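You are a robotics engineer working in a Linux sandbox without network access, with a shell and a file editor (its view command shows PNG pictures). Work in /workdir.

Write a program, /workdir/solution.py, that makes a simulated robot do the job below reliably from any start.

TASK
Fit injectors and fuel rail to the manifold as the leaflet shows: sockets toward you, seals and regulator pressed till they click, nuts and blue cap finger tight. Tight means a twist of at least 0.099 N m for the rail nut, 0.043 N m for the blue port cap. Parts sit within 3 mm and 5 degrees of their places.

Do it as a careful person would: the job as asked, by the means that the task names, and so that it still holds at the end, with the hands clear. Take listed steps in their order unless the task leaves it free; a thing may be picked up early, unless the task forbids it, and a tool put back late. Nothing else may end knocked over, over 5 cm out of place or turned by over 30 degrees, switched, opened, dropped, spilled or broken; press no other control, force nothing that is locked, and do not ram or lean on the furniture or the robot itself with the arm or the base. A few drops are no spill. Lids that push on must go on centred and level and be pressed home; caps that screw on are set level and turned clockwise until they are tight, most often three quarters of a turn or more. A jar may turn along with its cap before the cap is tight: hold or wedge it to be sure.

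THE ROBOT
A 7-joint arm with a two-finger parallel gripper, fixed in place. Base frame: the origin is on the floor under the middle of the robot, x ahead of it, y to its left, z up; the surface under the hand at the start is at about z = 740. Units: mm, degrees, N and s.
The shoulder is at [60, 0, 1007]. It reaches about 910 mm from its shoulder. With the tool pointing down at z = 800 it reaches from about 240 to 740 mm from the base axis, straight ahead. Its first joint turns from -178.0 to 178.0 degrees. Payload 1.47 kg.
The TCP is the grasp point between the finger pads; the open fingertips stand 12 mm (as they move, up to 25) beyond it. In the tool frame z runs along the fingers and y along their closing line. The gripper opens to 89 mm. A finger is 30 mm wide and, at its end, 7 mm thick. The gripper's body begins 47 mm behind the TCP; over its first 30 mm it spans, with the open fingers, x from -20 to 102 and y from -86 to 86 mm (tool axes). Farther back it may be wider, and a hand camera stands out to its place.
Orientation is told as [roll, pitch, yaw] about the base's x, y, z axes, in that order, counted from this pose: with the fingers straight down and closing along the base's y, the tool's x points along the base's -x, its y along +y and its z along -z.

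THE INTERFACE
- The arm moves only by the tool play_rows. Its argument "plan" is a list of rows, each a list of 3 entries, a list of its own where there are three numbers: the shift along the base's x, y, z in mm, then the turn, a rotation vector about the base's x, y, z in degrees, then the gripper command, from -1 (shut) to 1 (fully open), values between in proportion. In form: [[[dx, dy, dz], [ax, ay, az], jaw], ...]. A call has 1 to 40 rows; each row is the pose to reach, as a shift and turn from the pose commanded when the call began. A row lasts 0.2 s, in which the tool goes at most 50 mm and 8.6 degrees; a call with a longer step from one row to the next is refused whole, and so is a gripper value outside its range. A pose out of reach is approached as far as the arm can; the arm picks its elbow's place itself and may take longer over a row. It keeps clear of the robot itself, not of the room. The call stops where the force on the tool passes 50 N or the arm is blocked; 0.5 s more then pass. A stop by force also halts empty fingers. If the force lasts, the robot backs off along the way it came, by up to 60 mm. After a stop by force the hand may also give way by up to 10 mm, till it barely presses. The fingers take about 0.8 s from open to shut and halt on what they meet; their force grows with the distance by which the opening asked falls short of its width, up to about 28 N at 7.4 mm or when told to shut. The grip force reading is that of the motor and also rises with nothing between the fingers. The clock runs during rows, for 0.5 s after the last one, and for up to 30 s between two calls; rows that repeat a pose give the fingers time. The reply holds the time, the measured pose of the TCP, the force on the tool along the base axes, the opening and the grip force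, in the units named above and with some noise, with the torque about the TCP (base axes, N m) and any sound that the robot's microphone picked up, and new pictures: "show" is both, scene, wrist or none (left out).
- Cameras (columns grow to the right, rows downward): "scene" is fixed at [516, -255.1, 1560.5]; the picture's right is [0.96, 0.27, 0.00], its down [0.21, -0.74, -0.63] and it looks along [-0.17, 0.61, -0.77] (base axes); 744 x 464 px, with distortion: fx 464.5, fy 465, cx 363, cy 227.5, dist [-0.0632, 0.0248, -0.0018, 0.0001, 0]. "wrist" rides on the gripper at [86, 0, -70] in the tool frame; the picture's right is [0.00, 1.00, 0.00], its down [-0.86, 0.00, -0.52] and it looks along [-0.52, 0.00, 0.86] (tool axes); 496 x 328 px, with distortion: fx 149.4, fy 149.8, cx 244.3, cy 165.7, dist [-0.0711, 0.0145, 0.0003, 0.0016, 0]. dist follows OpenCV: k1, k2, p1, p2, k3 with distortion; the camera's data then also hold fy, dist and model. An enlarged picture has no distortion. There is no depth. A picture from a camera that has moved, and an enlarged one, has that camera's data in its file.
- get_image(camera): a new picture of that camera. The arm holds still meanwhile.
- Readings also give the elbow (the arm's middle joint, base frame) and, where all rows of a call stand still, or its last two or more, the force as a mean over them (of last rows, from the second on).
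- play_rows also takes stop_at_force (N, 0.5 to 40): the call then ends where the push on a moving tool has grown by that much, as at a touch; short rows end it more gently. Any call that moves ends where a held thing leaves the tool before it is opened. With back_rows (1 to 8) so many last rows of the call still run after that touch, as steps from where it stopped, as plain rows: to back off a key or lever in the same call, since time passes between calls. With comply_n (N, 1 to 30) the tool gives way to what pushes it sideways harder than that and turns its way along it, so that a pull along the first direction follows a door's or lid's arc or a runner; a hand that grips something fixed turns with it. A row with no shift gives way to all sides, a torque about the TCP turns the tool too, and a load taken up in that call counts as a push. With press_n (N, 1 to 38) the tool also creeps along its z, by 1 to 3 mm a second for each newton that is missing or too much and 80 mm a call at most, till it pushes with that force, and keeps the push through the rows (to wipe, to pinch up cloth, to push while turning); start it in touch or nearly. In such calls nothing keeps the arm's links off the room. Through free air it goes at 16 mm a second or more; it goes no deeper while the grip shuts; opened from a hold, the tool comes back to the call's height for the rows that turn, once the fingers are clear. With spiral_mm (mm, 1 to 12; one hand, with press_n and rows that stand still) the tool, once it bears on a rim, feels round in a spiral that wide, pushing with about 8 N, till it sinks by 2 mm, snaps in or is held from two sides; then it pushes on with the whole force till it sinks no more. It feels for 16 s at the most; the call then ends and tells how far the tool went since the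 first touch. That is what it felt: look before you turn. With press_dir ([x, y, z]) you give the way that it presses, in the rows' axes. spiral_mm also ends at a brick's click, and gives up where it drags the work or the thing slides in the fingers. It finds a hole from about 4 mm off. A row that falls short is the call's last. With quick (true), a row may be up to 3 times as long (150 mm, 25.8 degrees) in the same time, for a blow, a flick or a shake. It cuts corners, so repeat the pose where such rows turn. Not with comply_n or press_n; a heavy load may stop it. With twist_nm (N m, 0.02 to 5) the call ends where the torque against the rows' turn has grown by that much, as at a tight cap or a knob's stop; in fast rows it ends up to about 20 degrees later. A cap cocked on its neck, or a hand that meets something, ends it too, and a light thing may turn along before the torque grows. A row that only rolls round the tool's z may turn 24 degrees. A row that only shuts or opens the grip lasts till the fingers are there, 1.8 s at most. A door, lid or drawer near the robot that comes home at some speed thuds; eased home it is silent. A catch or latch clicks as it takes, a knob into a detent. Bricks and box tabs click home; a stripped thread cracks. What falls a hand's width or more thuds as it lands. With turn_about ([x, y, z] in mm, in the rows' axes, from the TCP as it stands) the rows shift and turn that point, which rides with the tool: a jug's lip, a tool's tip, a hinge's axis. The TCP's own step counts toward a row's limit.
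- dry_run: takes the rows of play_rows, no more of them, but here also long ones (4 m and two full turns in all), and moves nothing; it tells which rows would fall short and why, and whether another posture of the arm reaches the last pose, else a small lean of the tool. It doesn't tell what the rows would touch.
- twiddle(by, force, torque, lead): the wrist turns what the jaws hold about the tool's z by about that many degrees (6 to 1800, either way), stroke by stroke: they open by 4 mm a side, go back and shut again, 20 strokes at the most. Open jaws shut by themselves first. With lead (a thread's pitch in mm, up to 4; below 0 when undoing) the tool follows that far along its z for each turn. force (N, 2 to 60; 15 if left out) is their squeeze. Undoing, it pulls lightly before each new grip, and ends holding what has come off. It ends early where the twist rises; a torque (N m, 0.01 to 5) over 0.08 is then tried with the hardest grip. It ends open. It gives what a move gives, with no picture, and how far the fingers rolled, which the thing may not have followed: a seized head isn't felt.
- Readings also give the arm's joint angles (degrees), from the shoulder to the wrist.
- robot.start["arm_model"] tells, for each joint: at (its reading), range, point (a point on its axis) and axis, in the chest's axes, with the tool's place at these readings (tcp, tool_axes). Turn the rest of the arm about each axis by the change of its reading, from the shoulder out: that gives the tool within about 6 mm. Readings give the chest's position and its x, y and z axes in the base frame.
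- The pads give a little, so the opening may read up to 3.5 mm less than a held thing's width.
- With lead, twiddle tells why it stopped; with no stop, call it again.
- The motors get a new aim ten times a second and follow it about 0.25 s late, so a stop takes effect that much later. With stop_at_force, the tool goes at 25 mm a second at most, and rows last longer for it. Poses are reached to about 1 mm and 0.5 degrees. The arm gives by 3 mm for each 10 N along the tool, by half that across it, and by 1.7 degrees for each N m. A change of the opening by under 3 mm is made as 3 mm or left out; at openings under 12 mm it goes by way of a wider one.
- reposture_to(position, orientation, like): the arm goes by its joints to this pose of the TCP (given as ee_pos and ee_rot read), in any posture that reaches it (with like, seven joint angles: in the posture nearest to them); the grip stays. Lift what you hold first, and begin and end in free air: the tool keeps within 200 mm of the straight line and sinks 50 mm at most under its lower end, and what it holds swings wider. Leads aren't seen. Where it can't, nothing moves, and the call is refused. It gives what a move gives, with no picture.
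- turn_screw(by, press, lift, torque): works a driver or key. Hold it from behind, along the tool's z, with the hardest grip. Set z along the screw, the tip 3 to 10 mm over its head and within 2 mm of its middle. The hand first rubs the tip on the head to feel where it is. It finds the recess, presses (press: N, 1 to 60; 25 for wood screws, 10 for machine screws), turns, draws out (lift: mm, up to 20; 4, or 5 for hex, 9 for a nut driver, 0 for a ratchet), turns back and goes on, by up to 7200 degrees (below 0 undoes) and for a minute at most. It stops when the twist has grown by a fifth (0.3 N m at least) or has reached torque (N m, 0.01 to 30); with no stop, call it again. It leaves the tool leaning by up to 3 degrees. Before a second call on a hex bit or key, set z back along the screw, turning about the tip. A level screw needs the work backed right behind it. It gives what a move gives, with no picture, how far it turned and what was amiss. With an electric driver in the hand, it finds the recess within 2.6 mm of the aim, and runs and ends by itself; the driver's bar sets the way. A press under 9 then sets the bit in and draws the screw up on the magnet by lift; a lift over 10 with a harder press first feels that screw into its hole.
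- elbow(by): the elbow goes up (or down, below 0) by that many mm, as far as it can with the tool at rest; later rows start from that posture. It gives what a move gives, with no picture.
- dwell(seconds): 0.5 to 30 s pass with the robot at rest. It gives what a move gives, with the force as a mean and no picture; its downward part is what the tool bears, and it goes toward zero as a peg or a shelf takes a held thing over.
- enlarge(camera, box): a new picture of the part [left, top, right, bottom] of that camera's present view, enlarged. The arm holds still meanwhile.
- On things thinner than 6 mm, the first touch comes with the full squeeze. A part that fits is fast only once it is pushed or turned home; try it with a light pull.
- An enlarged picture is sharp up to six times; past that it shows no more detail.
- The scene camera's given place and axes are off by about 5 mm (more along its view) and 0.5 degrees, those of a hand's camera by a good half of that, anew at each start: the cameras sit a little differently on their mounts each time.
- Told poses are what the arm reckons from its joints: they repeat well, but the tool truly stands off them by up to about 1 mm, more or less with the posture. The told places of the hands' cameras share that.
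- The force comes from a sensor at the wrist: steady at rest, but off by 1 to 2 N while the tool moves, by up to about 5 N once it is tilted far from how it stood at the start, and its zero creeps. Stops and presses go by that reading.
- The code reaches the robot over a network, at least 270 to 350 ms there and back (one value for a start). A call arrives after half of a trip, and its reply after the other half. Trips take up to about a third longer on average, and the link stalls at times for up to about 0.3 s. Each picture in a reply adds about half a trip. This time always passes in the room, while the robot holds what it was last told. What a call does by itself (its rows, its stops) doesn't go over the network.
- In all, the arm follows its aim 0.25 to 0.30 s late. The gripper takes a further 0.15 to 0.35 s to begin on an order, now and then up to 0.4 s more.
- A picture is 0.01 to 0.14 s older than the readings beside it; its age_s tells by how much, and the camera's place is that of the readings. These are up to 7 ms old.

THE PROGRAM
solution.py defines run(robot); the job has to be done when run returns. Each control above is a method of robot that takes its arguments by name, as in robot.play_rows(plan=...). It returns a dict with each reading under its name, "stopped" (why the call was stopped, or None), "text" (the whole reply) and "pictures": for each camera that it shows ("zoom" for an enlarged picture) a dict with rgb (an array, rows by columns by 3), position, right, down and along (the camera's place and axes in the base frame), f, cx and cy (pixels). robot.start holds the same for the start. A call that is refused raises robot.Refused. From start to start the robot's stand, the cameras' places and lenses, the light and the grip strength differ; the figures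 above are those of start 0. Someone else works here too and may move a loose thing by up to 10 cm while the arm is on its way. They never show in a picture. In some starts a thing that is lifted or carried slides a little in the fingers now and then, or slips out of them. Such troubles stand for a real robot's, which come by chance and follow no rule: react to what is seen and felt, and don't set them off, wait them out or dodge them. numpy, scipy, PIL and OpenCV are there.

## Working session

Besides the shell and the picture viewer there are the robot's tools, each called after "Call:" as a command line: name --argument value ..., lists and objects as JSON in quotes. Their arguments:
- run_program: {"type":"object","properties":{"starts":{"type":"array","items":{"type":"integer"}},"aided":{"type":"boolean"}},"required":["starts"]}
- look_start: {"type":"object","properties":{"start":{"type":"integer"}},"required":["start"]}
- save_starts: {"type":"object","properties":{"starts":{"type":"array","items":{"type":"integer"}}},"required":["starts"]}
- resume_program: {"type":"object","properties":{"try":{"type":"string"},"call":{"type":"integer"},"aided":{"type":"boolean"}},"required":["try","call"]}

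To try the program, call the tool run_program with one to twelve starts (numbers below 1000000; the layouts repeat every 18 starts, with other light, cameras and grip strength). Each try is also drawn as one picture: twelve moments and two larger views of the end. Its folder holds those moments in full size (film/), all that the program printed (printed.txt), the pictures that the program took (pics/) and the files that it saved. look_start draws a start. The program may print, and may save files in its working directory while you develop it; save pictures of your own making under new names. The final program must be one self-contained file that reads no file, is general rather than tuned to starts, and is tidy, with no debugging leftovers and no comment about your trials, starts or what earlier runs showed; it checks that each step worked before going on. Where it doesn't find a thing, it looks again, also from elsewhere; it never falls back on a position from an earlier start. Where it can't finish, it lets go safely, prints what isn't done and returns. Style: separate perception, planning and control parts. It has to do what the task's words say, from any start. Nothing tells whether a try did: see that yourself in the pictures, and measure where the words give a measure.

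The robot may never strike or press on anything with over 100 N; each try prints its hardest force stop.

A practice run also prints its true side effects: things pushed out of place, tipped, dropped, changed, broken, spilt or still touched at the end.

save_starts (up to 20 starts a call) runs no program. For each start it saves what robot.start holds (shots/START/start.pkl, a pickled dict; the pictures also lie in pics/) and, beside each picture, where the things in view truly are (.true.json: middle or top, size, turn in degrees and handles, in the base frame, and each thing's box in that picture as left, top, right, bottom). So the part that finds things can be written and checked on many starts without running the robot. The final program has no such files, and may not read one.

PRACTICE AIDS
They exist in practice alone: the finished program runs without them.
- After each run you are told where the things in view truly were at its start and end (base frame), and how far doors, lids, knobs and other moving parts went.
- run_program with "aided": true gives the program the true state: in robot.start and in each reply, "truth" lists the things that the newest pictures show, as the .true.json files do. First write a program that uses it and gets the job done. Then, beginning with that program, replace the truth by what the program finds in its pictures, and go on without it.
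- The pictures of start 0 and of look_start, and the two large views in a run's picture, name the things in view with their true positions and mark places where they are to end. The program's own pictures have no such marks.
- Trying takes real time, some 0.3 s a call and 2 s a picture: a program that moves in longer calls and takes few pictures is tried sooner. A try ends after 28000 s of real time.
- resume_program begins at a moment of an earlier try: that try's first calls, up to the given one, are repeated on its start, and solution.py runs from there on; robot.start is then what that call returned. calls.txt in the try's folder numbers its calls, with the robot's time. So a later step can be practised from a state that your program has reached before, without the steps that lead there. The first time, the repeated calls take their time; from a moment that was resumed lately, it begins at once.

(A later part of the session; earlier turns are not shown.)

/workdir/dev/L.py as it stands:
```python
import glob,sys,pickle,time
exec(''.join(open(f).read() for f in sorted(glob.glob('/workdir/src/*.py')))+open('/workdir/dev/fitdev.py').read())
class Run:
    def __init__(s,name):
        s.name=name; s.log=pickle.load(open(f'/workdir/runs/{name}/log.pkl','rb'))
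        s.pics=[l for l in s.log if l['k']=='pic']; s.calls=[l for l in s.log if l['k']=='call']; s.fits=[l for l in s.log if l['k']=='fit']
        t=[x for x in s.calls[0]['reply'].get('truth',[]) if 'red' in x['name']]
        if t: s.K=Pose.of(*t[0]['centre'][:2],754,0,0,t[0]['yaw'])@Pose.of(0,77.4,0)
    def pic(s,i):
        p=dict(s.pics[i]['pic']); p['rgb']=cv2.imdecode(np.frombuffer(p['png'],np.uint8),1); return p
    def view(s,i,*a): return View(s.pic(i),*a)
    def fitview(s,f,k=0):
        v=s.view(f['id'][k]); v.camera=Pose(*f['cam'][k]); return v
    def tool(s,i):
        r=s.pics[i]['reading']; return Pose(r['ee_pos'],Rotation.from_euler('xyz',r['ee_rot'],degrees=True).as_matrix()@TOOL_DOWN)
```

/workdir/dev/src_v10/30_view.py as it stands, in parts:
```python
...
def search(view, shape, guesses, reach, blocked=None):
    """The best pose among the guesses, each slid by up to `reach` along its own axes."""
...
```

Call:
run_program --starts '[60,61,62,63,64,65,66,67,68,69,70,71]' --aided false

```text
start 60: the program ran to its end; ended at 1559 s after 569 calls; force stops 0; side effects: none; picture: runs/033_start60/film.png
truly, at the start (base frame, mm): yellow injector middle [334.0, 575.0, 790.0], turned -61.0 degrees; yellow injector middle [377.0, 599.0, 790.0], turned -61.0 degrees; yellow injector middle [421.0, 624.0, 790.0], turned -61.0 degrees; yellow injector middle [465.0, 648.0, 790.0], turned -61.0 degrees; rail spacer middle [654.0, 216.0, 769.0], turned -61.0 degrees; rail spacer middle [697.0, 240.0, 769.0], turned -61.0 degrees; red fuel rail middle [442.0, 333.0, 777.0], turned -61.0 degrees; black injector seal middle [367.0, 529.0, 760.0], turned -61.0 degrees; black injector seal middle [411.0, 553.0, 760.0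], turned -61.0 degrees; black injector seal middle [454.0, 577.0, 760.0], turned -61.0 degrees; black injector seal middle [498.0, 601.0, 760.0], turned -61.0 degrees; rail nut middle [567.0, 166.0, 759.0], turned -61.0 degrees; rail nut middle [611.0, 190.0, 759.0], turned -61.0 degrees; pressure regulator middle [703.0, 178.0, 780.0], turned -61.0 degrees; blue port cap middle [622.0, 138.0, 761.0], turned -61.0 degrees; inlet manifold middle [537.0, 386.0, 830.0], turned -61.0 degrees
truly, at the end (base frame, mm): yellow injector middle [445.0, 479.0, 842.0], turned -61.0 degrees; yellow injector middle [485.0, 406.0, 842.0], turned -61.0 degrees; yellow injector middle [526.0, 332.0, 842.0], turned -61.0 degrees; yellow injector middle [566.0, 258.0, 842.0], turned -61.0 degrees; rail spacer middle [494.0, 458.0, 875.0], turned 59.0 degrees; rail spacer middle [574.0, 311.0, 875.0], turned -1.0 degrees; red fuel rail middle [522.0, 378.0, 886.0], turned -61.0 degrees; black injector seal middle [572.0, 261.0, 818.0], turned -107.0 degrees; rail nut middle [493.0, 458.0, 900.0], turned 21.0 degrees; rail nut middle [575.0, 311.0, 900.0], turned -23.0 degrees; pressure regulator middle [577.0, 253.0, 920.0], turned -61.0 degrees; blue port cap middle [446.0, 491.0, 907.0], turned -21.0 degrees; inlet manifold middle [538.0, 386.0, 830.0], turned -61.0 degrees; fuel rail kit board middle [515.0, 374.0, 756.0], turned -61.0 degrees; fuel rail leaflet middle [744.0, 604.0, 873.0], turned -45.0 degrees
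All is fitted.

start 61: the program ran to its end; ended at 1531 s after 543 calls; force stops 0; side effects: none; picture: runs/033_start61/film.png
truly, at the start (base frame, mm): yellow injector middle [233.0, 475.0, 790.0], turned -61.0 degrees; yellow injector middle [277.0, 499.0, 790.0], turned -61.0 degrees; yellow injector middle [321.0, 524.0, 790.0], turned -61.0 degrees; yellow injector middle [365.0, 548.0, 790.0], turned -61.0 degrees; rail spacer middle [553.0, 116.0, 769.0], turned -61.0 degrees; rail spacer middle [597.0, 140.0, 769.0], turned -61.0 degrees; red fuel rail middle [342.0, 233.0, 777.0], turned -61.0 degrees; black injector seal middle [267.0, 429.0, 760.0], turned -61.0 degrees; black injector seal middle [311.0, 453.0, 760.0], turned -61.0 degrees; black injector seal middle [354.0, 477.0, 760.0], turned -61.0 degrees; black injector seal middle [398.0, 501.0, 760.0], turned -61.0 degrees; rail nut middle [467.0, 66.0, 759.0], turned -61.0 degrees; rail nut middle [511.0, 90.0, 759.0], turned -61.0 degrees; pressure regulator middle [603.0, 78.0, 780.0], turned -61.0 degrees; blue port cap middle [522.0, 38.0, 761.0], turned -61.0 degrees; inlet manifold middle [437.0, 286.0, 830.0], turned -61.0 degrees
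truly, at the end (base frame, mm): yellow injector middle [344.0, 379.0, 842.0], turned -61.0 degrees; yellow injector middle [385.0, 305.0, 842.0], turned -61.0 degrees; yellow injector middle [425.0, 232.0, 842.0], turned -61.0 degrees; yellow injector middle [466.0, 158.0, 842.0], turned -61.0 degrees; rail spacer middle [393.0, 358.0, 875.0], turned 59.0 degrees; rail spacer middle [474.0, 211.0, 875.0], turned -1.0 degrees; red fuel rail middle [421.0, 278.0, 886.0], turned -61.0 degrees; black injector seal middle [350.0, 382.0, 818.0], turned -166.0 degrees; black injector seal middle [390.0, 308.0, 818.0], turned -121.0 degrees; black injector seal middle [431.0, 235.0, 818.0], turned 179.0 degrees; rail nut middle [393.0, 358.0, 900.0], turned 7.0 degrees; rail nut middle [474.0, 211.0, 900.0], turned -23.0 degrees; pressure regulator middle [477.0, 153.0, 920.0], turned -46.0 degrees; blue port cap middle [345.0, 391.0, 907.0], turned 6.0 degrees; inlet manifold middle [437.0, 286.0, 830.0], turned -61.0 degrees; fuel rail kit board middle [415.0, 274.0, 756.0], turned -61.0 degrees
All is fitted.

start 62: the program ran to its end; ended at 1496 s after 527 calls; force stops 0; side effects: none; picture: runs/033_start62/film.png
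truly, at the start (base frame, mm): yellow injector middle [466.0, 136.0, 790.0], turned -106.0 degrees; yellow injector middle [514.0, 122.0, 790.0], turned -106.0 degrees; yellow injector middle [562.0, 108.0, 790.0], turned -106.0 degrees; yellow injector middle [610.0, 94.0, 790.0], turned -106.0 degrees; rail spacer middle [438.0, -344.0, 769.0], turned -106.0 degrees; rail spacer middle [486.0, -358.0, 769.0], turned -106.0 degrees; red fuel rail middle [371.0, -112.0, 777.0], turned -106.0 degrees; black injector seal middle [456.0, 79.0, 760.0], turned -106.0 degrees; black injector seal middle [504.0, 65.0, 760.0], turned -106.0 degrees; black injector seal middle [552.0, 51.0, 760.0], turned -106.0 degrees; black injector seal middle [601.0, 38.0, 760.0], turned -106.0 degrees; rail nut middle [342.0, -319.0, 759.0], turned -106.0 degrees; rail nut middle [390.0, -332.0, 759.0], turned -106.0 degrees; pressure regulator middle [447.0, -406.0, 780.0], turned -106.0 degrees; blue port cap middle [361.0, -377.0, 761.0], turned -106.0 degrees; inlet manifold middle [476.0, -142.0, 830.0], turned -106.0 degrees
truly, at the end (base frame, mm): yellow injector middle [476.0, -11.0, 842.0], turned -106.0 degrees; yellow injector middle [453.0, -92.0, 842.0], turned -106.0 degrees; yellow injector middle [430.0, -172.0, 842.0], turned -106.0 degrees; yellow injector middle [406.0, -253.0, 842.0], turned -106.0 degrees; rail spacer middle [496.0, -61.0, 875.0], turned 14.0 degrees; rail spacer middle [450.0, -222.0, 875.0], turned -46.0 degrees; red fuel rail middle [460.0, -137.0, 886.0], turned -106.0 degrees; black injector seal middle [483.0, -13.0, 818.0], turned 149.0 degrees; black injector seal middle [459.0, -93.0, 818.0], turned -166.0 degrees; black injector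 seal middle [436.0, -174.0, 818.0], turned 134.0 degrees; black injector seal middle [413.0, -255.0, 818.0], turned -166.0 degrees; rail nut middle [496.0, -60.0, 900.0], turned -39.0 degrees; rail nut middle [449.0, -222.0, 900.0], turned -68.0 degrees; pressure regulator middle [410.0, -265.0, 920.0], turned -106.0 degrees; blue port cap middle [486.0, -3.0, 907.0], turned -54.0 degrees; inlet manifold middle [477.0, -142.0, 830.0], turned -106.0 degrees
All is fitted.

start 63: the program ran to its end; ended at 1520 s after 529 calls; force stops 0; side effects: none; picture: runs/033_start63/film.png
truly, at the start (base frame, mm): yellow injector middle [333.0, 475.0, 790.0], turned -61.0 degrees; yellow injector middle [377.0, 499.0, 790.0], turned -61.0 degrees; yellow injector middle [421.0, 524.0, 790.0], turned -61.0 degrees; yellow injector middle [465.0, 548.0, 790.0], turned -61.0 degrees; rail spacer middle [653.0, 116.0, 769.0], turned -61.0 degrees; rail spacer middle [697.0, 140.0, 769.0], turned -61.0 degrees; red fuel rail middle [442.0, 233.0, 777.0], turned -61.0 degrees; black injector seal middle [367.0, 429.0, 760.0], turned -61.0 degrees; black injector seal middle [411.0, 453.0, 760.0], turned -61.0 degrees; black injector seal middle [454.0, 477.0, 760.0], turned -61.0 degrees; black injector seal middle [498.0, 501.0, 760.0], turned -61.0 degrees; rail nut middle [567.0, 66.0, 759.0], turned -61.0 degrees; rail nut middle [611.0, 90.0, 759.0], turned -61.0 degrees; pressure regulator middle [703.0, 78.0, 780.0], turned -61.0 degrees; blue port cap middle [622.0, 38.0, 761.0], turned -61.0 degrees
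truly, at the end (base frame, mm): yellow injector middle [445.0, 379.0, 842.0], turned -62.0 degrees; yellow injector middle [485.0, 305.0, 842.0], turned -62.0 degrees; yellow injector middle [525.0, 232.0, 842.0], turned -61.0 degrees; yellow injector middle [566.0, 158.0, 842.0], turned -61.0 degrees; rail spacer middle [494.0, 358.0, 875.0], turned 47.0 degrees; rail spacer middle [574.0, 211.0, 875.0], turned -1.0 degrees; red fuel rail middle [522.0, 278.0, 886.0], turned -61.0 degrees; black injector seal middle [572.0, 161.0, 818.0], turned -121.0 degrees; rail nut middle [493.0, 358.0, 900.0], turned 7.0 degrees; rail nut middle [574.0, 211.0, 900.0], turned -23.0 degrees; pressure regulator middle [577.0, 153.0, 920.0], turned -51.0 degrees; blue port cap middle [446.0, 391.0, 907.0], turned -9.0 degrees; inlet manifold middle [537.0, 286.0, 830.0], turned -61.0 degrees; fuel rail kit board middle [515.0, 274.0, 756.0], turned -61.0 degrees; fuel rail leaflet middle [744.0, 504.0, 873.0], turned -45.0 degrees
All is fitted.

start 64: the program ran to its end; ended at 1507 s after 531 calls; force stops 0; side effects: none; picture: runs/033_start64/film.png
truly, at the start (base frame, mm): yellow injector middle [333.0, 525.0, 790.0], turned -61.0 degrees; yellow injector middle [377.0, 549.0, 790.0], turned -61.0 degrees; yellow injector middle [421.0, 574.0, 790.0], turned -61.0 degrees; yellow injector middle [465.0, 598.0, 790.0], turned -61.0 degrees; rail spacer middle [654.0, 166.0, 769.0], turned -61.0 degrees; rail spacer middle [697.0, 190.0, 769.0], turned -61.0 degrees; red fuel rail middle [442.0, 283.0, 777.0], turned -61.0 degrees; black injector seal middle [367.0, 479.0, 760.0], turned -61.0 degrees; black injector seal middle [411.0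, 503.0, 760.0], turned -61.0 degrees; black injector seal middle [454.0, 527.0, 760.0], turned -61.0 degrees; black injector seal middle [498.0, 551.0, 760.0], turned -61.0 degrees; rail nut middle [567.0, 116.0, 759.0], turned -61.0 degrees; rail nut middle [611.0, 140.0, 759.0], turned -61.0 degrees; pressure regulator middle [703.0, 128.0, 780.0], turned -61.0 degrees; blue port cap middle [622.0, 88.0, 761.0], turned -61.0 degrees; inlet manifold middle [537.0, 336.0, 830.0], turned -61.0 degrees
truly, at the end (base frame, mm): yellow injector middle [444.0, 429.0, 842.0], turned -61.0 degrees; yellow injector middle [485.0, 355.0, 842.0], turned -61.0 degrees; yellow injector middle [525.0, 282.0, 842.0], turned -61.0 degrees; yellow injector middle [566.0, 208.0, 842.0], turned -61.0 degrees; rail spacer middle [493.0, 408.0, 875.0], turned 59.0 degrees; rail spacer middle [574.0, 260.0, 875.0], turned 59.0 degrees; red fuel rail middle [522.0, 327.0, 886.0], turned -61.0 degrees; black injector seal middle [491.0, 358.0, 818.0], turned -121.0 degrees; black injector seal middle [572.0, 211.0, 818.0], turned -106.0 degrees; rail nut middle [493.0, 408.0, 900.0], turned 5.0 degrees; rail nut middle [574.0, 261.0, 900.0], turned -146.0 degrees; pressure regulator middle [577.0, 203.0, 920.0], turned -61.0 degrees; blue port cap middle [445.0, 441.0, 907.0], turned -23.0 degrees; inlet manifold middle [537.0, 336.0, 830.0], turned -61.0 degrees; fuel rail kit board middle [515.0, 324.0, 756.0], turned -61.0 degrees; fuel rail leaflet middle [744.0, 554.0, 873.0], turned -45.0 degrees
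All is fitted.

start 65: the program ran to its end; ended at 1528 s after 536 calls; force stops 0; side effects: none; picture: runs/033_start65/film.png
truly, at the start (base frame, mm): yellow injector middle [283.0, 475.0, 790.0], turned -61.0 degrees; yellow injector middle [327.0, 499.0, 790.0], turned -61.0 degrees; yellow injector middle [371.0, 524.0, 790.0], turned -61.0 degrees; yellow injector middle [415.0, 548.0, 790.0], turned -61.0 degrees; rail spacer middle [603.0, 116.0, 769.0], turned -61.0 degrees; rail spacer middle [647.0, 140.0, 769.0], turned -61.0 degrees; red fuel rail middle [392.0, 233.0, 777.0], turned -61.0 degrees; black injector seal middle [317.0, 429.0, 760.0], turned -61.0 degrees; black injector seal middle [361.0, 453.0, 760.0], turned -61.0 degrees; black injector seal middle [404.0, 477.0, 760.0], turned -61.0 degrees; black injector seal middle [448.0, 501.0, 760.0], turned -61.0 degrees; rail nut middle [517.0, 66.0, 759.0], turned -61.0 degrees; rail nut middle [561.0, 90.0, 759.0], turned -61.0 degrees; pressure regulator middle [653.0, 78.0, 780.0], turned -61.0 degrees; blue port cap middle [572.0, 38.0, 761.0], turned -61.0 degrees
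truly, at the end (base frame, mm): yellow injector middle [395.0, 379.0, 842.0], turned -61.0 degrees; yellow injector middle [435.0, 305.0, 842.0], turned -61.0 degrees; yellow injector middle [476.0, 232.0, 842.0], turned -61.0 degrees; yellow injector middle [516.0, 158.0, 842.0], turned -61.0 degrees; rail spacer middle [444.0, 358.0, 875.0], turned 58.0 degrees; rail spacer middle [525.0, 211.0, 875.0], turned -1.0 degrees; red fuel rail middle [472.0, 277.0, 886.0], turned -61.0 degrees; black injector seal middle [400.0, 382.0, 818.0], turned -166.0 degrees; black injector seal middle [441.0, 308.0, 818.0], turned -121.0 degrees; black injector seal middle [481.0, 235.0, 818.0], turned 179.0 degrees; black injector seal middle [522.0, 161.0, 818.0], turned -121.0 degrees; rail nut middle [443.0, 358.0, 900.0], turned 6.0 degrees; rail nut middle [524.0, 211.0, 900.0], turned -23.0 degrees; pressure regulator middle [527.0, 153.0, 920.0], turned -46.0 degrees; blue port cap middle [395.0, 390.0, 907.0], turned -9.0 degrees; inlet manifold middle [488.0, 286.0, 830.0], turned -61.0 degrees
All is fitted.

start 66: the program ran to its end; ended at 1586 s after 564 calls; force stops 0; side effects: none; picture: runs/033_start66/film.png
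truly, at the start (base frame, mm): yellow injector middle [234.0, 575.0, 790.0], turned -61.0 degrees; yellow injector middle [277.0, 599.0, 790.0], turned -61.0 degrees; yellow injector middle [321.0, 624.0, 790.0], turned -61.0 degrees; yellow injector middle [365.0, 648.0, 790.0], turned -61.0 degrees; rail spacer middle [554.0, 216.0, 769.0], turned -61.0 degrees; rail spacer middle [597.0, 240.0, 769.0], turned -61.0 degrees; red fuel rail middle [342.0, 333.0, 777.0], turned -61.0 degrees; black injector seal middle [267.0, 529.0, 760.0], turned -61.0 degrees; black injector seal middle [311.0, 553.0, 760.0], turned -61.0 degrees; black injector seal middle [354.0, 577.0, 760.0], turned -61.0 degrees; black injector seal middle [398.0, 601.0, 760.0], turned -61.0 degrees; rail nut middle [467.0, 166.0, 759.0], turned -61.0 degrees; rail nut middle [511.0, 190.0, 759.0], turned -61.0 degrees; pressure regulator middle [603.0, 178.0, 780.0], turned -61.0 degrees; blue port cap middle [522.0, 138.0, 761.0], turned -61.0 degrees; inlet manifold middle [437.0, 386.0, 830.0], turned -61.0 degrees
truly, at the end (base frame, mm): yellow injector middle [344.0, 479.0, 842.0], turned -61.0 degrees; yellow injector middle [385.0, 405.0, 842.0], turned -62.0 degrees; yellow injector middle [426.0, 332.0, 842.0], turned -61.0 degrees; yellow injector middle [466.0, 258.0, 842.0], turned -61.0 degrees; rail spacer middle [393.0, 458.0, 875.0], turned 58.0 degrees; rail spacer middle [475.0, 311.0, 875.0], turned 59.0 degrees; red fuel rail middle [422.0, 378.0, 886.0], turned -61.0 degrees; black injector seal middle [350.0, 482.0, 818.0], turned -166.0 degrees; black injector seal middle [391.0, 409.0, 818.0], turned -106.0 degrees; black injector seal middle [431.0, 335.0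, 818.0], turned 179.0 degrees; black injector seal middle [472.0, 262.0, 818.0], turned -107.0 degrees; rail nut middle [393.0, 458.0, 900.0], turned 22.0 degrees; rail nut middle [474.0, 311.0, 900.0], turned -97.0 degrees; pressure regulator middle [477.0, 253.0, 920.0], turned -16.0 degrees; blue port cap middle [345.0, 491.0, 907.0], turned -7.0 degrees; inlet manifold middle [437.0, 386.0, 830.0], turned -61.0 degrees
All is fitted.

start 67: the program ran to its end; ended at 1576 s after 562 calls; force stops 0; side effects: none; picture: runs/033_start67/film.png
truly, at the start (base frame, mm): yellow injector middle [334.0, 575.0, 790.0], turned -61.0 degrees; yellow injector middle [377.0, 599.0, 790.0], turned -61.0 degrees; yellow injector middle [421.0, 624.0, 790.0], turned -61.0 degrees; yellow injector middle [465.0, 648.0, 790.0], turned -61.0 degrees; rail spacer middle [654.0, 216.0, 769.0], turned -61.0 degrees; rail spacer middle [697.0, 240.0, 769.0], turned -61.0 degrees; red fuel rail middle [442.0, 333.0, 777.0], turned -61.0 degrees; black injector seal middle [367.0, 529.0, 760.0], turned -61.0 degrees; black injector seal middle [411.0, 553.0, 760.0], turned -61.0 degrees; black injector seal middle [454.0, 577.0, 760.0], turned -61.0 degrees; black injector seal middle [498.0, 601.0, 760.0], turned -61.0 degrees; rail nut middle [567.0, 166.0, 759.0], turned -61.0 degrees; rail nut middle [611.0, 190.0, 759.0], turned -61.0 degrees; pressure regulator middle [703.0, 178.0, 780.0], turned -61.0 degrees; blue port cap middle [622.0, 138.0, 761.0], turned -61.0 degrees; inlet manifold middle [537.0, 386.0, 830.0], turned -61.0 degrees
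truly, at the end (base frame, mm): yellow injector middle [445.0, 479.0, 842.0], turned -61.0 degrees; yellow injector middle [485.0, 405.0, 842.0], turned -61.0 degrees; yellow injector middle [526.0, 331.0, 842.0], turned -61.0 degrees; yellow injector middle [566.0, 258.0, 842.0], turned -61.0 degrees; rail spacer middle [493.0, 458.0, 875.0], turned 59.0 degrees; rail spacer middle [575.0, 310.0, 875.0], turned 44.0 degrees; red fuel rail middle [522.0, 377.0, 886.0], turned -61.0 degrees; black injector seal middle [572.0, 261.0, 818.0], turned -108.0 degrees; rail nut middle [493.0, 458.0, 900.0], turned 6.0 degrees; rail nut middle [574.0, 311.0, 900.0], turned -144.0 degrees; pressure regulator middle [577.0, 252.0, 920.0], turned -61.0 degrees; blue port cap middle [446.0, 491.0, 907.0], turned -22.0 degrees; inlet manifold middle [538.0, 386.0, 830.0], turned -61.0 degrees; fuel rail kit board middle [515.0, 374.0, 756.0], turned -61.0 degrees; fuel rail leaflet middle [744.0, 604.0, 873.0], turned -45.0 degrees
All is fitted.

start 68: the program ran to its end; ended at 1549 s after 541 calls; force stops 0; side effects: none; picture: runs/033_start68/film.png
truly, at the start (base frame, mm): yellow injector middle [283.0, 475.0, 790.0], turned -61.0 degrees; yellow injector middle [327.0, 499.0, 790.0], turned -61.0 degrees; yellow injector middle [371.0, 524.0, 790.0], turned -61.0 degrees; yellow injector middle [415.0, 548.0, 790.0], turned -61.0 degrees; rail spacer middle [603.0, 116.0, 769.0], turned -61.0 degrees; rail spacer middle [647.0, 140.0, 769.0], turned -61.0 degrees; red fuel rail middle [392.0, 233.0, 777.0], turned -61.0 degrees; black injector seal middle [317.0, 429.0, 760.0], turned -61.0 degrees; black injector seal middle [361.0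, 453.0, 760.0], turned -61.0 degrees; black injector seal middle [404.0, 477.0, 760.0], turned -61.0 degrees; black injector seal middle [448.0, 501.0, 760.0], turned -61.0 degrees; rail nut middle [517.0, 66.0, 759.0], turned -61.0 degrees; rail nut middle [561.0, 90.0, 759.0], turned -61.0 degrees; pressure regulator middle [653.0, 78.0, 780.0], turned -61.0 degrees; blue port cap middle [572.0, 38.0, 761.0], turned -61.0 degrees; inlet manifold middle [487.0, 286.0, 830.0], turned -61.0 degrees
truly, at the end (base frame, mm): yellow injector middle [394.0, 379.0, 842.0], turned -60.0 degrees; yellow injector middle [434.0, 305.0, 842.0], turned -61.0 degrees; yellow injector middle [475.0, 232.0, 842.0], turned -61.0 degrees; yellow injector middle [516.0, 158.0, 842.0], turned -60.0 degrees; rail spacer middle [443.0, 358.0, 875.0], turned 59.0 degrees; rail spacer middle [525.0, 211.0, 875.0], turned -1.0 degrees; red fuel rail middle [471.0, 277.0, 886.0], turned -61.0 degrees; black injector seal middle [400.0, 382.0, 818.0], turned 179.0 degrees; black injector seal middle [440.0, 308.0, 818.0], turned -121.0 degrees; black injector seal middle [481.0, 235.0, 818.0], turned 179.0 degrees; black injector seal middle [522.0, 161.0, 818.0], turned -121.0 degrees; rail nut middle [443.0, 358.0, 900.0], turned 8.0 degrees; rail nut middle [524.0, 211.0, 900.0], turned -24.0 degrees; pressure regulator middle [526.0, 153.0, 920.0], turned -47.0 degrees; blue port cap middle [395.0, 391.0, 907.0], turned -8.0 degrees; inlet manifold middle [487.0, 286.0, 830.0], turned -61.0 degrees
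All is fitted.

start 69: the program ran to its end; ended at 1523 s after 571 calls; force stops 0; side effects: none; picture: runs/033_start69/film.png
truly, at the start (base frame, mm): yellow injector middle [234.0, 575.0, 790.0], turned -61.0 degrees; yellow injector middle [277.0, 599.0, 790.0], turned -61.0 degrees; yellow injector middle [321.0, 624.0, 790.0], turned -61.0 degrees; yellow injector middle [365.0, 648.0, 790.0], turned -61.0 degrees; rail spacer middle [554.0, 216.0, 769.0], turned -61.0 degrees; rail spacer middle [597.0, 240.0, 769.0], turned -61.0 degrees; red fuel rail middle [342.0, 333.0, 777.0], turned -61.0 degrees; black injector seal middle [267.0, 529.0, 760.0], turned -61.0 degrees; black injector seal middle [311.0, 553.0, 760.0], turned -61.0 degrees; black injector seal middle [354.0, 577.0, 760.0], turned -61.0 degrees; black injector seal middle [398.0, 601.0, 760.0], turned -61.0 degrees; rail nut middle [467.0, 166.0, 759.0], turned -61.0 degrees; rail nut middle [511.0, 190.0, 759.0], turned -61.0 degrees; pressure regulator middle [603.0, 178.0, 780.0], turned -61.0 degrees; blue port cap middle [522.0, 138.0, 761.0], turned -61.0 degrees; inlet manifold middle [437.0, 386.0, 830.0], turned -61.0 degrees
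truly, at the end (base frame, mm): yellow injector middle [345.0, 479.0, 842.0], turned -61.0 degrees; yellow injector middle [385.0, 406.0, 842.0], turned -61.0 degrees; yellow injector middle [426.0, 332.0, 842.0], turned -61.0 degrees; yellow injector middle [466.0, 258.0, 842.0], turned -61.0 degrees; rail spacer middle [394.0, 458.0, 875.0], turned 59.0 degrees; rail spacer middle [475.0, 311.0, 875.0], turned 59.0 degrees; red fuel rail middle [422.0, 378.0, 886.0], turned -61.0 degrees; black injector seal middle [350.0, 482.0, 818.0], turned -166.0 degrees; black injector seal middle [391.0, 409.0, 818.0], turned -127.0 degrees; black injector seal middle [431.0, 335.0, 818.0], turned 179.0 degrees; black injector seal middle [472.0, 261.0, 818.0], turned -121.0 degrees; rail nut middle [393.0, 458.0, 900.0], turned 22.0 degrees; rail nut middle [474.0, 311.0, 900.0], turned -98.0 degrees; pressure regulator middle [477.0, 253.0, 920.0], turned -16.0 degrees; blue port cap middle [346.0, 491.0, 907.0], turned -8.0 degrees; inlet manifold middle [438.0, 386.0, 830.0], turned -61.0 degrees
All is fitted.

start 70: the program ran to its end; ended at 1610 s after 560 calls; force stops 0; side effects: none; picture: runs/033_start70/film.png
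truly, at the start (base frame, mm): yellow injector middle [334.0, 575.0, 790.0], turned -61.0 degrees; yellow injector middle [377.0, 599.0, 790.0], turned -61.0 degrees; yellow injector middle [421.0, 624.0, 790.0], turned -61.0 degrees; yellow injector middle [465.0, 648.0, 790.0], turned -61.0 degrees; rail spacer middle [654.0, 216.0, 769.0], turned -61.0 degrees; rail spacer middle [697.0, 240.0, 769.0], turned -61.0 degrees; red fuel rail middle [442.0, 333.0, 777.0], turned -61.0 degrees; black injector seal middle [367.0, 529.0, 760.0], turned -61.0 degrees; black injector seal middle [411.0, 553.0, 760.0], turned -61.0 degrees; black injector seal middle [454.0, 577.0, 760.0], turned -61.0 degrees; black injector seal middle [498.0, 601.0, 760.0], turned -61.0 degrees; rail nut middle [567.0, 166.0, 759.0], turned -61.0 degrees; rail nut middle [611.0, 190.0, 759.0], turned -61.0 degrees; pressure regulator middle [703.0, 178.0, 780.0], turned -61.0 degrees; blue port cap middle [622.0, 138.0, 761.0], turned -61.0 degrees; inlet manifold middle [537.0, 386.0, 830.0], turned -61.0 degrees
truly, at the end (base frame, mm): yellow injector middle [444.0, 479.0, 842.0], turned -61.0 degrees; yellow injector middle [485.0, 405.0, 842.0], turned -61.0 degrees; yellow injector middle [525.0, 332.0, 842.0], turned -61.0 degrees; yellow injector middle [566.0, 258.0, 842.0], turned -61.0 degrees; rail spacer middle [493.0, 457.0, 875.0], turned 59.0 degrees; rail spacer middle [575.0, 311.0, 875.0], turned 59.0 degrees; red fuel rail middle [522.0, 377.0, 886.0], turned -61.0 degrees; black injector seal middle [450.0, 482.0, 818.0], turned -166.0 degrees; black injector seal middle [491.0, 408.0, 818.0], turned -107.0 degrees; black injector seal middle [531.0, 335.0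, 818.0], turned 179.0 degrees; black injector seal middle [572.0, 261.0, 818.0], turned -106.0 degrees; rail nut middle [493.0, 458.0, 900.0], turned -38.0 degrees; rail nut middle [574.0, 311.0, 900.0], turned -23.0 degrees; pressure regulator middle [577.0, 253.0, 920.0], turned -61.0 degrees; blue port cap middle [445.0, 491.0, 907.0], turned -23.0 degrees; inlet manifold middle [537.0, 386.0, 830.0], turned -61.0 degrees
All is fitted.

start 71: the program ran to its end; ended at 1621 s after 573 calls; force stops 0; side effects: none; picture: runs/033_start71/film.png
truly, at the start (base frame, mm): yellow injector middle [334.0, 575.0, 790.0], turned -61.0 degrees; yellow injector middle [377.0, 599.0, 790.0], turned -61.0 degrees; yellow injector middle [421.0, 624.0, 790.0], turned -61.0 degrees; yellow injector middle [465.0, 648.0, 790.0], turned -61.0 degrees; rail spacer middle [654.0, 216.0, 769.0], turned -61.0 degrees; rail spacer middle [697.0, 240.0, 769.0], turned -61.0 degrees; red fuel rail middle [442.0, 333.0, 777.0], turned -61.0 degrees; black injector seal middle [367.0, 529.0, 760.0], turned -61.0 degrees; black injector seal middle [411.0, 553.0, 760.0], turned -61.0 degrees; black injector seal middle [454.0, 577.0, 760.0], turned -61.0 degrees; black injector seal middle [498.0, 601.0, 760.0], turned -61.0 degrees; rail nut middle [567.0, 166.0, 759.0], turned -61.0 degrees; rail nut middle [611.0, 190.0, 759.0], turned -61.0 degrees; pressure regulator middle [703.0, 178.0, 780.0], turned -61.0 degrees; blue port cap middle [622.0, 138.0, 761.0], turned -61.0 degrees
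truly, at the end (base frame, mm): yellow injector middle [444.0, 479.0, 842.0], turned -61.0 degrees; yellow injector middle [485.0, 405.0, 842.0], turned -61.0 degrees; yellow injector middle [526.0, 332.0, 842.0], turned -61.0 degrees; yellow injector middle [566.0, 258.0, 842.0], turned -61.0 degrees; rail spacer middle [493.0, 458.0, 875.0], turned 59.0 degrees; rail spacer middle [575.0, 311.0, 875.0], turned 58.0 degrees; red fuel rail middle [522.0, 378.0, 886.0], turned -61.0 degrees; black injector seal middle [450.0, 482.0, 818.0], turned -166.0 degrees; black injector seal middle [491.0, 409.0, 818.0], turned -121.0 degrees; black injector seal middle [531.0, 335.0, 818.0], turned 179.0 degrees; black injector seal middle [572.0, 261.0, 818.0], turned -118.0 degrees; rail nut middle [493.0, 458.0, 900.0], turned 8.0 degrees; rail nut middle [574.0, 311.0, 900.0], turned -23.0 degrees; pressure regulator middle [577.0, 253.0, 920.0], turned -61.0 degrees; blue port cap middle [446.0, 491.0, 907.0], turned -22.0 degrees; inlet manifold middle [538.0, 386.0, 830.0], turned -61.0 degrees
All is fitted.
```

```bash
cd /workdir
for s in $(seq 60 71); do t=runs/033_start$s/trace.txt; echo "== $s snaps $(grep -c "snap" $t) pops $(grep -c "pop" $t) thuds $(grep -c thud $t) crack $(grep -c crack $t) $(tail -1 $t)"; grep -E "RAISED|left the tool|-> False|examine.*-> None" $t | cut -c1-170; done
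python - <<'EOF'
exec(open('/workdir/dev/L.py').read())
for s in range(60,72):
    R=Run(f'033_start{s}'); out=[]; tot=0
    for c in R.calls:
        if c['name']=='twiddle':
            tx=c['reply']['text']; tot+=float(re.search(r"fingers rolled: (-?[\d.]+)",tx)[1])
            if 'rose to the torque' in tx: out.append(f"{tot:.0f}deg@{c['kw']['torque']}"); tot=0
    F=max(np.linalg.norm(c['reply']['ft_force']) for c in R.calls if 'ft_force' in c['reply'])
    last=[c['reply'] for c in R.calls if 'ee_pos' in c['reply']][-1]
    print(s,out,f'maxF {F:.0f}','end z',last['ee_pos'][2])
EOF
```

```text
== 60 snaps 5 pops 0 thuds 0 crack 0 [569 1559s] real 3272 s
[54 136s]   draw_back (0) -> False 
[101 226s]   draw_back (0) -> False 
[140 300s]   draw_back (0) -> False 
[182 379s]   draw_back (0) -> False 
[228 463s]   draw_back (0) -> False 
[253 515s]   draw_back (0) -> False 
[278 576s]   draw_back (0) -> False 
[306 634s]   draw_back (0) -> False 
[343 707s]   draw_back (0) -> False 
[369 763s]   draw_back (0) -> False 
[410 852s]   draw_back (0) -> False 
[443 929s]   draw_back (0) -> False 
[472 1141s]   draw_back (0) -> False 
[509 1363s]   draw_back (0) -> False 
[554 1449s]   draw_back (0) -> False 
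== 61 snaps 5 pops 0 thuds 0 crack 0 [543 1531s] real 3062 s
[56 146s]   draw_back (0) -> False 
[94 223s]   draw_back (0) -> False 
[137 305s]   draw_back (0) -> False 
[176 382s]   draw_back (0) -> False 
[220 464s]   draw_back (0) -> False 
[245 516s]   draw_back (0) -> False 
[270 569s]   draw_back (0) -> False 
[295 623s]   draw_back (0) -> False 
[327 690s]   draw_back (0) -> False 
[352 746s]   draw_back (0) -> False 
[388 826s]   draw_back (0) -> False 
[420 903s]   draw_back (0) -> False 
[449 1116s]   draw_back (0) -> False 
[485 1338s]   draw_back (0) -> False 
[528 1421s]   draw_back (0) -> False 
== 62 snaps 5 pops 0 thuds 0 crack 0 [527 1495s] real 2926 s
[59 144s]   draw_back (0) -> False 
[95 220s]   draw_back (0) -> False 
[128 284s]   draw_back (0) -> False 
[162 356s]   draw_back (0) -> False 
[203 434s]   draw_back (0) -> False 
[228 486s]   draw_back (0) -> False 
[253 539s]   draw_back (0) -> False 
[278 593s]   draw_back (0) -> False 
[310 661s]   draw_back (0) -> False 
[335 716s]   draw_back (0) -> False 
[371 796s]   draw_back (0) -> False 
[404 872s]   draw_back (0) -> False 
[433 1082s]   draw_back (0) -> False 
[469 1302s]   draw_back (0) -> False 
[512 1385s]   draw_back (0) -> False 
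== 63 snaps 5 pops 0 thuds 0 crack 0 [529 1520s] real 3000 s
[56 136s]   draw_back (0) -> False 
[90 208s]   draw_back (0) -> False 
[127 278s]   draw_back (0) -> False 
[162 349s]   draw_back (0) -> False 
[202 438s]   draw_back (0) -> False 
[227 502s]   draw_back (0) -> False 
[252 556s]   draw_back (0) -> False 
[277 610s]   draw_back (0) -> False 
[312 683s]   draw_back (0) -> False 
[337 737s]   draw_back (0) -> False 
[373 820s]   draw_back (0) -> False 
[406 898s]   draw_back (0) -> False 
[436 1109s]   draw_back (0) -> False 
[472 1328s]   draw_back (0) -> False 
[514 1410s]   draw_back (0) -> False 
== 64 snaps 5 pops 0 thuds 0 crack 0 [531 1506s] real 2995 s
[54 134s]   draw_back (0) -> False 
[87 205s]   draw_back (0) -> False 
[124 278s]   draw_back (0) -> False 
[161 352s]   draw_back (0) -> False 
[204 432s]   draw_back (0) -> False 
[232 487s]   draw_back (0) -> False 
[257 540s]   draw_back (0) -> False 
[283 596s]   draw_back (0) -> False 
[315 668s]   draw_back (0) -> False 
[340 724s]   draw_back (0) -> False 
[376 806s]   draw_back (0) -> False 
[408 880s]   draw_back (0) -> False 
[437 1093s]   draw_back (0) -> False 
[473 1313s]   draw_back (0) -> False 
[516 1396s]   draw_back (0) -> False 
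== 65 snaps 5 pops 0 thuds 0 crack 0 [536 1528s] real 3004 s
[56 140s]   draw_back (0) -> False 
[92 214s]   draw_back (0) -> False 
[128 286s]   draw_back (0) -> False 
[166 363s]   draw_back (0) -> False 
[207 443s]   draw_back (0) -> False 
[232 496s]   draw_back (0) -> False 
[257 550s]   draw_back (0) -> False 
[282 606s]   draw_back (0) -> False 
[314 676s]   draw_back (0) -> False 
[343 738s]   draw_back (0) -> False 
[379 820s]   draw_back (0) -> False 
[412 899s]   draw_back (0) -> False 
[441 1110s]   draw_back (0) -> False 
[477 1332s]   draw_back (0) -> False 
[521 1418s]   draw_back (0) -> False 
== 66 snaps 5 pops 0 thuds 0 crack 0 [564 1586s] real 3249 s
[56 142s]   draw_back (0) -> False 
[97 228s]   draw_back (0) -> False 
[141 313s]   draw_back (0) -> False 
[181 395s]   draw_back (0) -> False 
[223 478s]   draw_back (0) -> False 
[252 537s]   draw_back (0) -> False 
[277 593s]   draw_back (0) -> False 
[302 648s]   draw_back (0) -> False 
[334 719s]   draw_back (0) -> False 
[359 775s]   draw_back (0) -> False 
[395 862s]   draw_back (0) -> False 
[430 948s]   draw_back (0) -> False 
[460 1164s]   draw_back (0) -> False 
[503 1384s]   draw_back (0) -> False 
[549 1476s]   draw_back (0) -> False 
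== 67 snaps 5 pops 0 thuds 0 crack 0 [562 1576s] real 3316 s
[54 136s]   draw_back (0) -> False 
[96 221s]   draw_back (0) -> False 
[135 300s]   draw_back (0) -> False 
[173 376s]   draw_back (0) -> False 
[225 471s]   draw_back (0) -> False 
[253 527s]   draw_back (0) -> False 
[282 588s]   draw_back (0) -> False 
[307 643s]   draw_back (0) -> False 
[342 717s]   draw_back (0) -> False 
[368 775s]   draw_back (0) -> False 
[405 862s]   draw_back (0) -> False 
[438 942s]   draw_back (0) -> False 
[467 1156s]   draw_back (0) -> False 
[503 1380s]   draw_back (0) -> False 
[547 1466s]   draw_back (0) -> False 
== 68 snaps 5 pops 0 thuds 0 crack 0 [541 1548s] real 3057 s
[56 139s]   draw_back (0) -> False 
[92 215s]   draw_back (0) -> False 
[127 283s]   draw_back (0) -> False 
[162 355s]   draw_back (0) -> False 
[204 447s]   draw_back (0) -> False 
[229 499s]   draw_back (0) -> False 
[254 552s]   draw_back (0) -> False 
[279 617s]   draw_back (0) -> False 
[322 702s]   draw_back (0) -> False 
[347 757s]   draw_back (0) -> False 
[383 840s]   draw_back (0) -> False 
[416 920s]   draw_back (0) -> False 
[445 1130s]   draw_back (0) -> False 
[481 1349s]   draw_back (0) -> False 
[518 1413s]   examine (bluP[257.91 -15.09   0.  ]h-0.0l0.0,ndarray) -> None 
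[526 1439s]   draw_back (0) -> False 
== 69 snaps 5 pops 0 thuds 0 crack 0 [571 1522s] real 3105 s
[56 134s]   draw_back (0) -> False 
[98 216s]   draw_back (0) -> False 
[140 294s]   draw_back (0) -> False 
[183 374s]   draw_back (0) -> False 
[231 459s]   draw_back (0) -> False 
[256 510s]   draw_back (0) -> False 
[281 562s]   draw_back (0) -> False 
[310 619s]   draw_back (0) -> False 
[346 689s]   draw_back (0) -> False 
[371 744s]   draw_back (0) -> False 
[407 826s]   draw_back (0) -> False 
[440 903s]   draw_back (0) -> False 
[469 1117s]   draw_back (0) -> False 
[511 1330s]   draw_back (0) -> False 
[555 1412s]   draw_back (0) -> False 
== 70 snaps 5 pops 0 thuds 0 crack 0 [560 1610s] real 3121 s
[54 136s]   draw_back (0) -> False 
[91 214s]   draw_back (0) -> False 
[128 289s]   draw_back (0) -> False 
[165 364s]   draw_back (0) -> False 
[207 446s]   draw_back (0) -> False 
[233 502s]   draw_back (0) -> False 
[258 557s]   draw_back (0) -> False 
[283 613s]   draw_back (0) -> False 
[320 690s]   draw_back (0) -> False 
[346 748s]   draw_back (0) -> False 
[383 834s]   draw_back (0) -> False 
[417 916s]   draw_back (0) -> False 
[417 916s]  grasp (nutP[206.77 -50.2   -0.17]h119.9l0.0,G(p0,w13/25)) RAISED Mishap the fingers missed the nut
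[417 916s] pick_up (nut 1) RAISED Mishap the fingers missed the nut
[436 976s]   draw_back (0) -> False 
[466 1194s]   draw_back (0) -> False 
[502 1415s]   draw_back (0) -> False 
[544 1498s]   draw_back (0) -> False 
== 71 snaps 5 pops 0 thuds 0 crack 0 [573 1621s] real 3219 s
[54 134s]   draw_back (0) -> False 
[91 210s]   draw_back (0) -> False 
[126 281s]   draw_back (0) -> False 
[161 351s]    !! play_rows [] stopped in row 5: the held thing left the tool; the commanded pose is now the measured one
[162 352s]  grasp (seaP[-206.67   99.99    0.81]h0.0l0.0,G(p16,w22/34)) RAISED Mishap the seal does not come up with the hand
[162 352s] pick_up (seal 4) RAISED Mishap the seal does not come up with the hand
[181 425s]   draw_back (0) -> False 
[224 505s]   draw_back (0) -> False 
[249 556s]   draw_back (0) -> False 
[278 622s]   draw_back (0) -> False 
[303 686s]   draw_back (0) -> False 
[338 758s]   draw_back (0) -> False 
[368 819s]   draw_back (0) -> False 
[408 909s]   draw_back (0) -> False 
[441 987s]   draw_back (0) -> False 
[471 1198s]   draw_back (0) -> False 
[507 1418s]   draw_back (0) -> False 
[552 1504s]   draw_back (0) -> False 
60 ['2161deg@0.15', '2161deg@0.15', '1053deg@0.065'] maxF 29 end z 1035.0
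61 ['2161deg@0.15', '2161deg@0.15', '1063deg@0.065'] maxF 29 end z 1033.1
62 ['2161deg@0.15', '2161deg@0.15', '1053deg@0.065'] maxF 31 end z 1034.2
63 ['2162deg@0.15', '2161deg@0.15', '1054deg@0.065'] maxF 27 end z 1033.7
64 ['2161deg@0.15', '2161deg@0.15', '1053deg@0.065'] maxF 29 end z 1034.5
65 ['2162deg@0.15', '2162deg@0.15', '1053deg@0.065'] maxF 29 end z 1034.2
66 ['2162deg@0.15', '2161deg@0.15', '1053deg@0.065'] maxF 32 end z 1034.5
67 ['2161deg@0.15', '2162deg@0.15', '1053deg@0.065'] maxF 30 end z 1034.8
68 ['2162deg@0.15', '2162deg@0.15', '1053deg@0.065'] maxF 28 end z 1035.4
69 ['2161deg@0.15', '2161deg@0.15', '1053deg@0.065'] maxF 29 end z 1034.5
70 ['2161deg@0.15', '2161deg@0.15', '1053deg@0.065'] maxF 26 end z 1034.6
71 ['2162deg@0.15', '2162deg@0.15', '1054deg@0.065'] maxF 30 end z 1035.4
```

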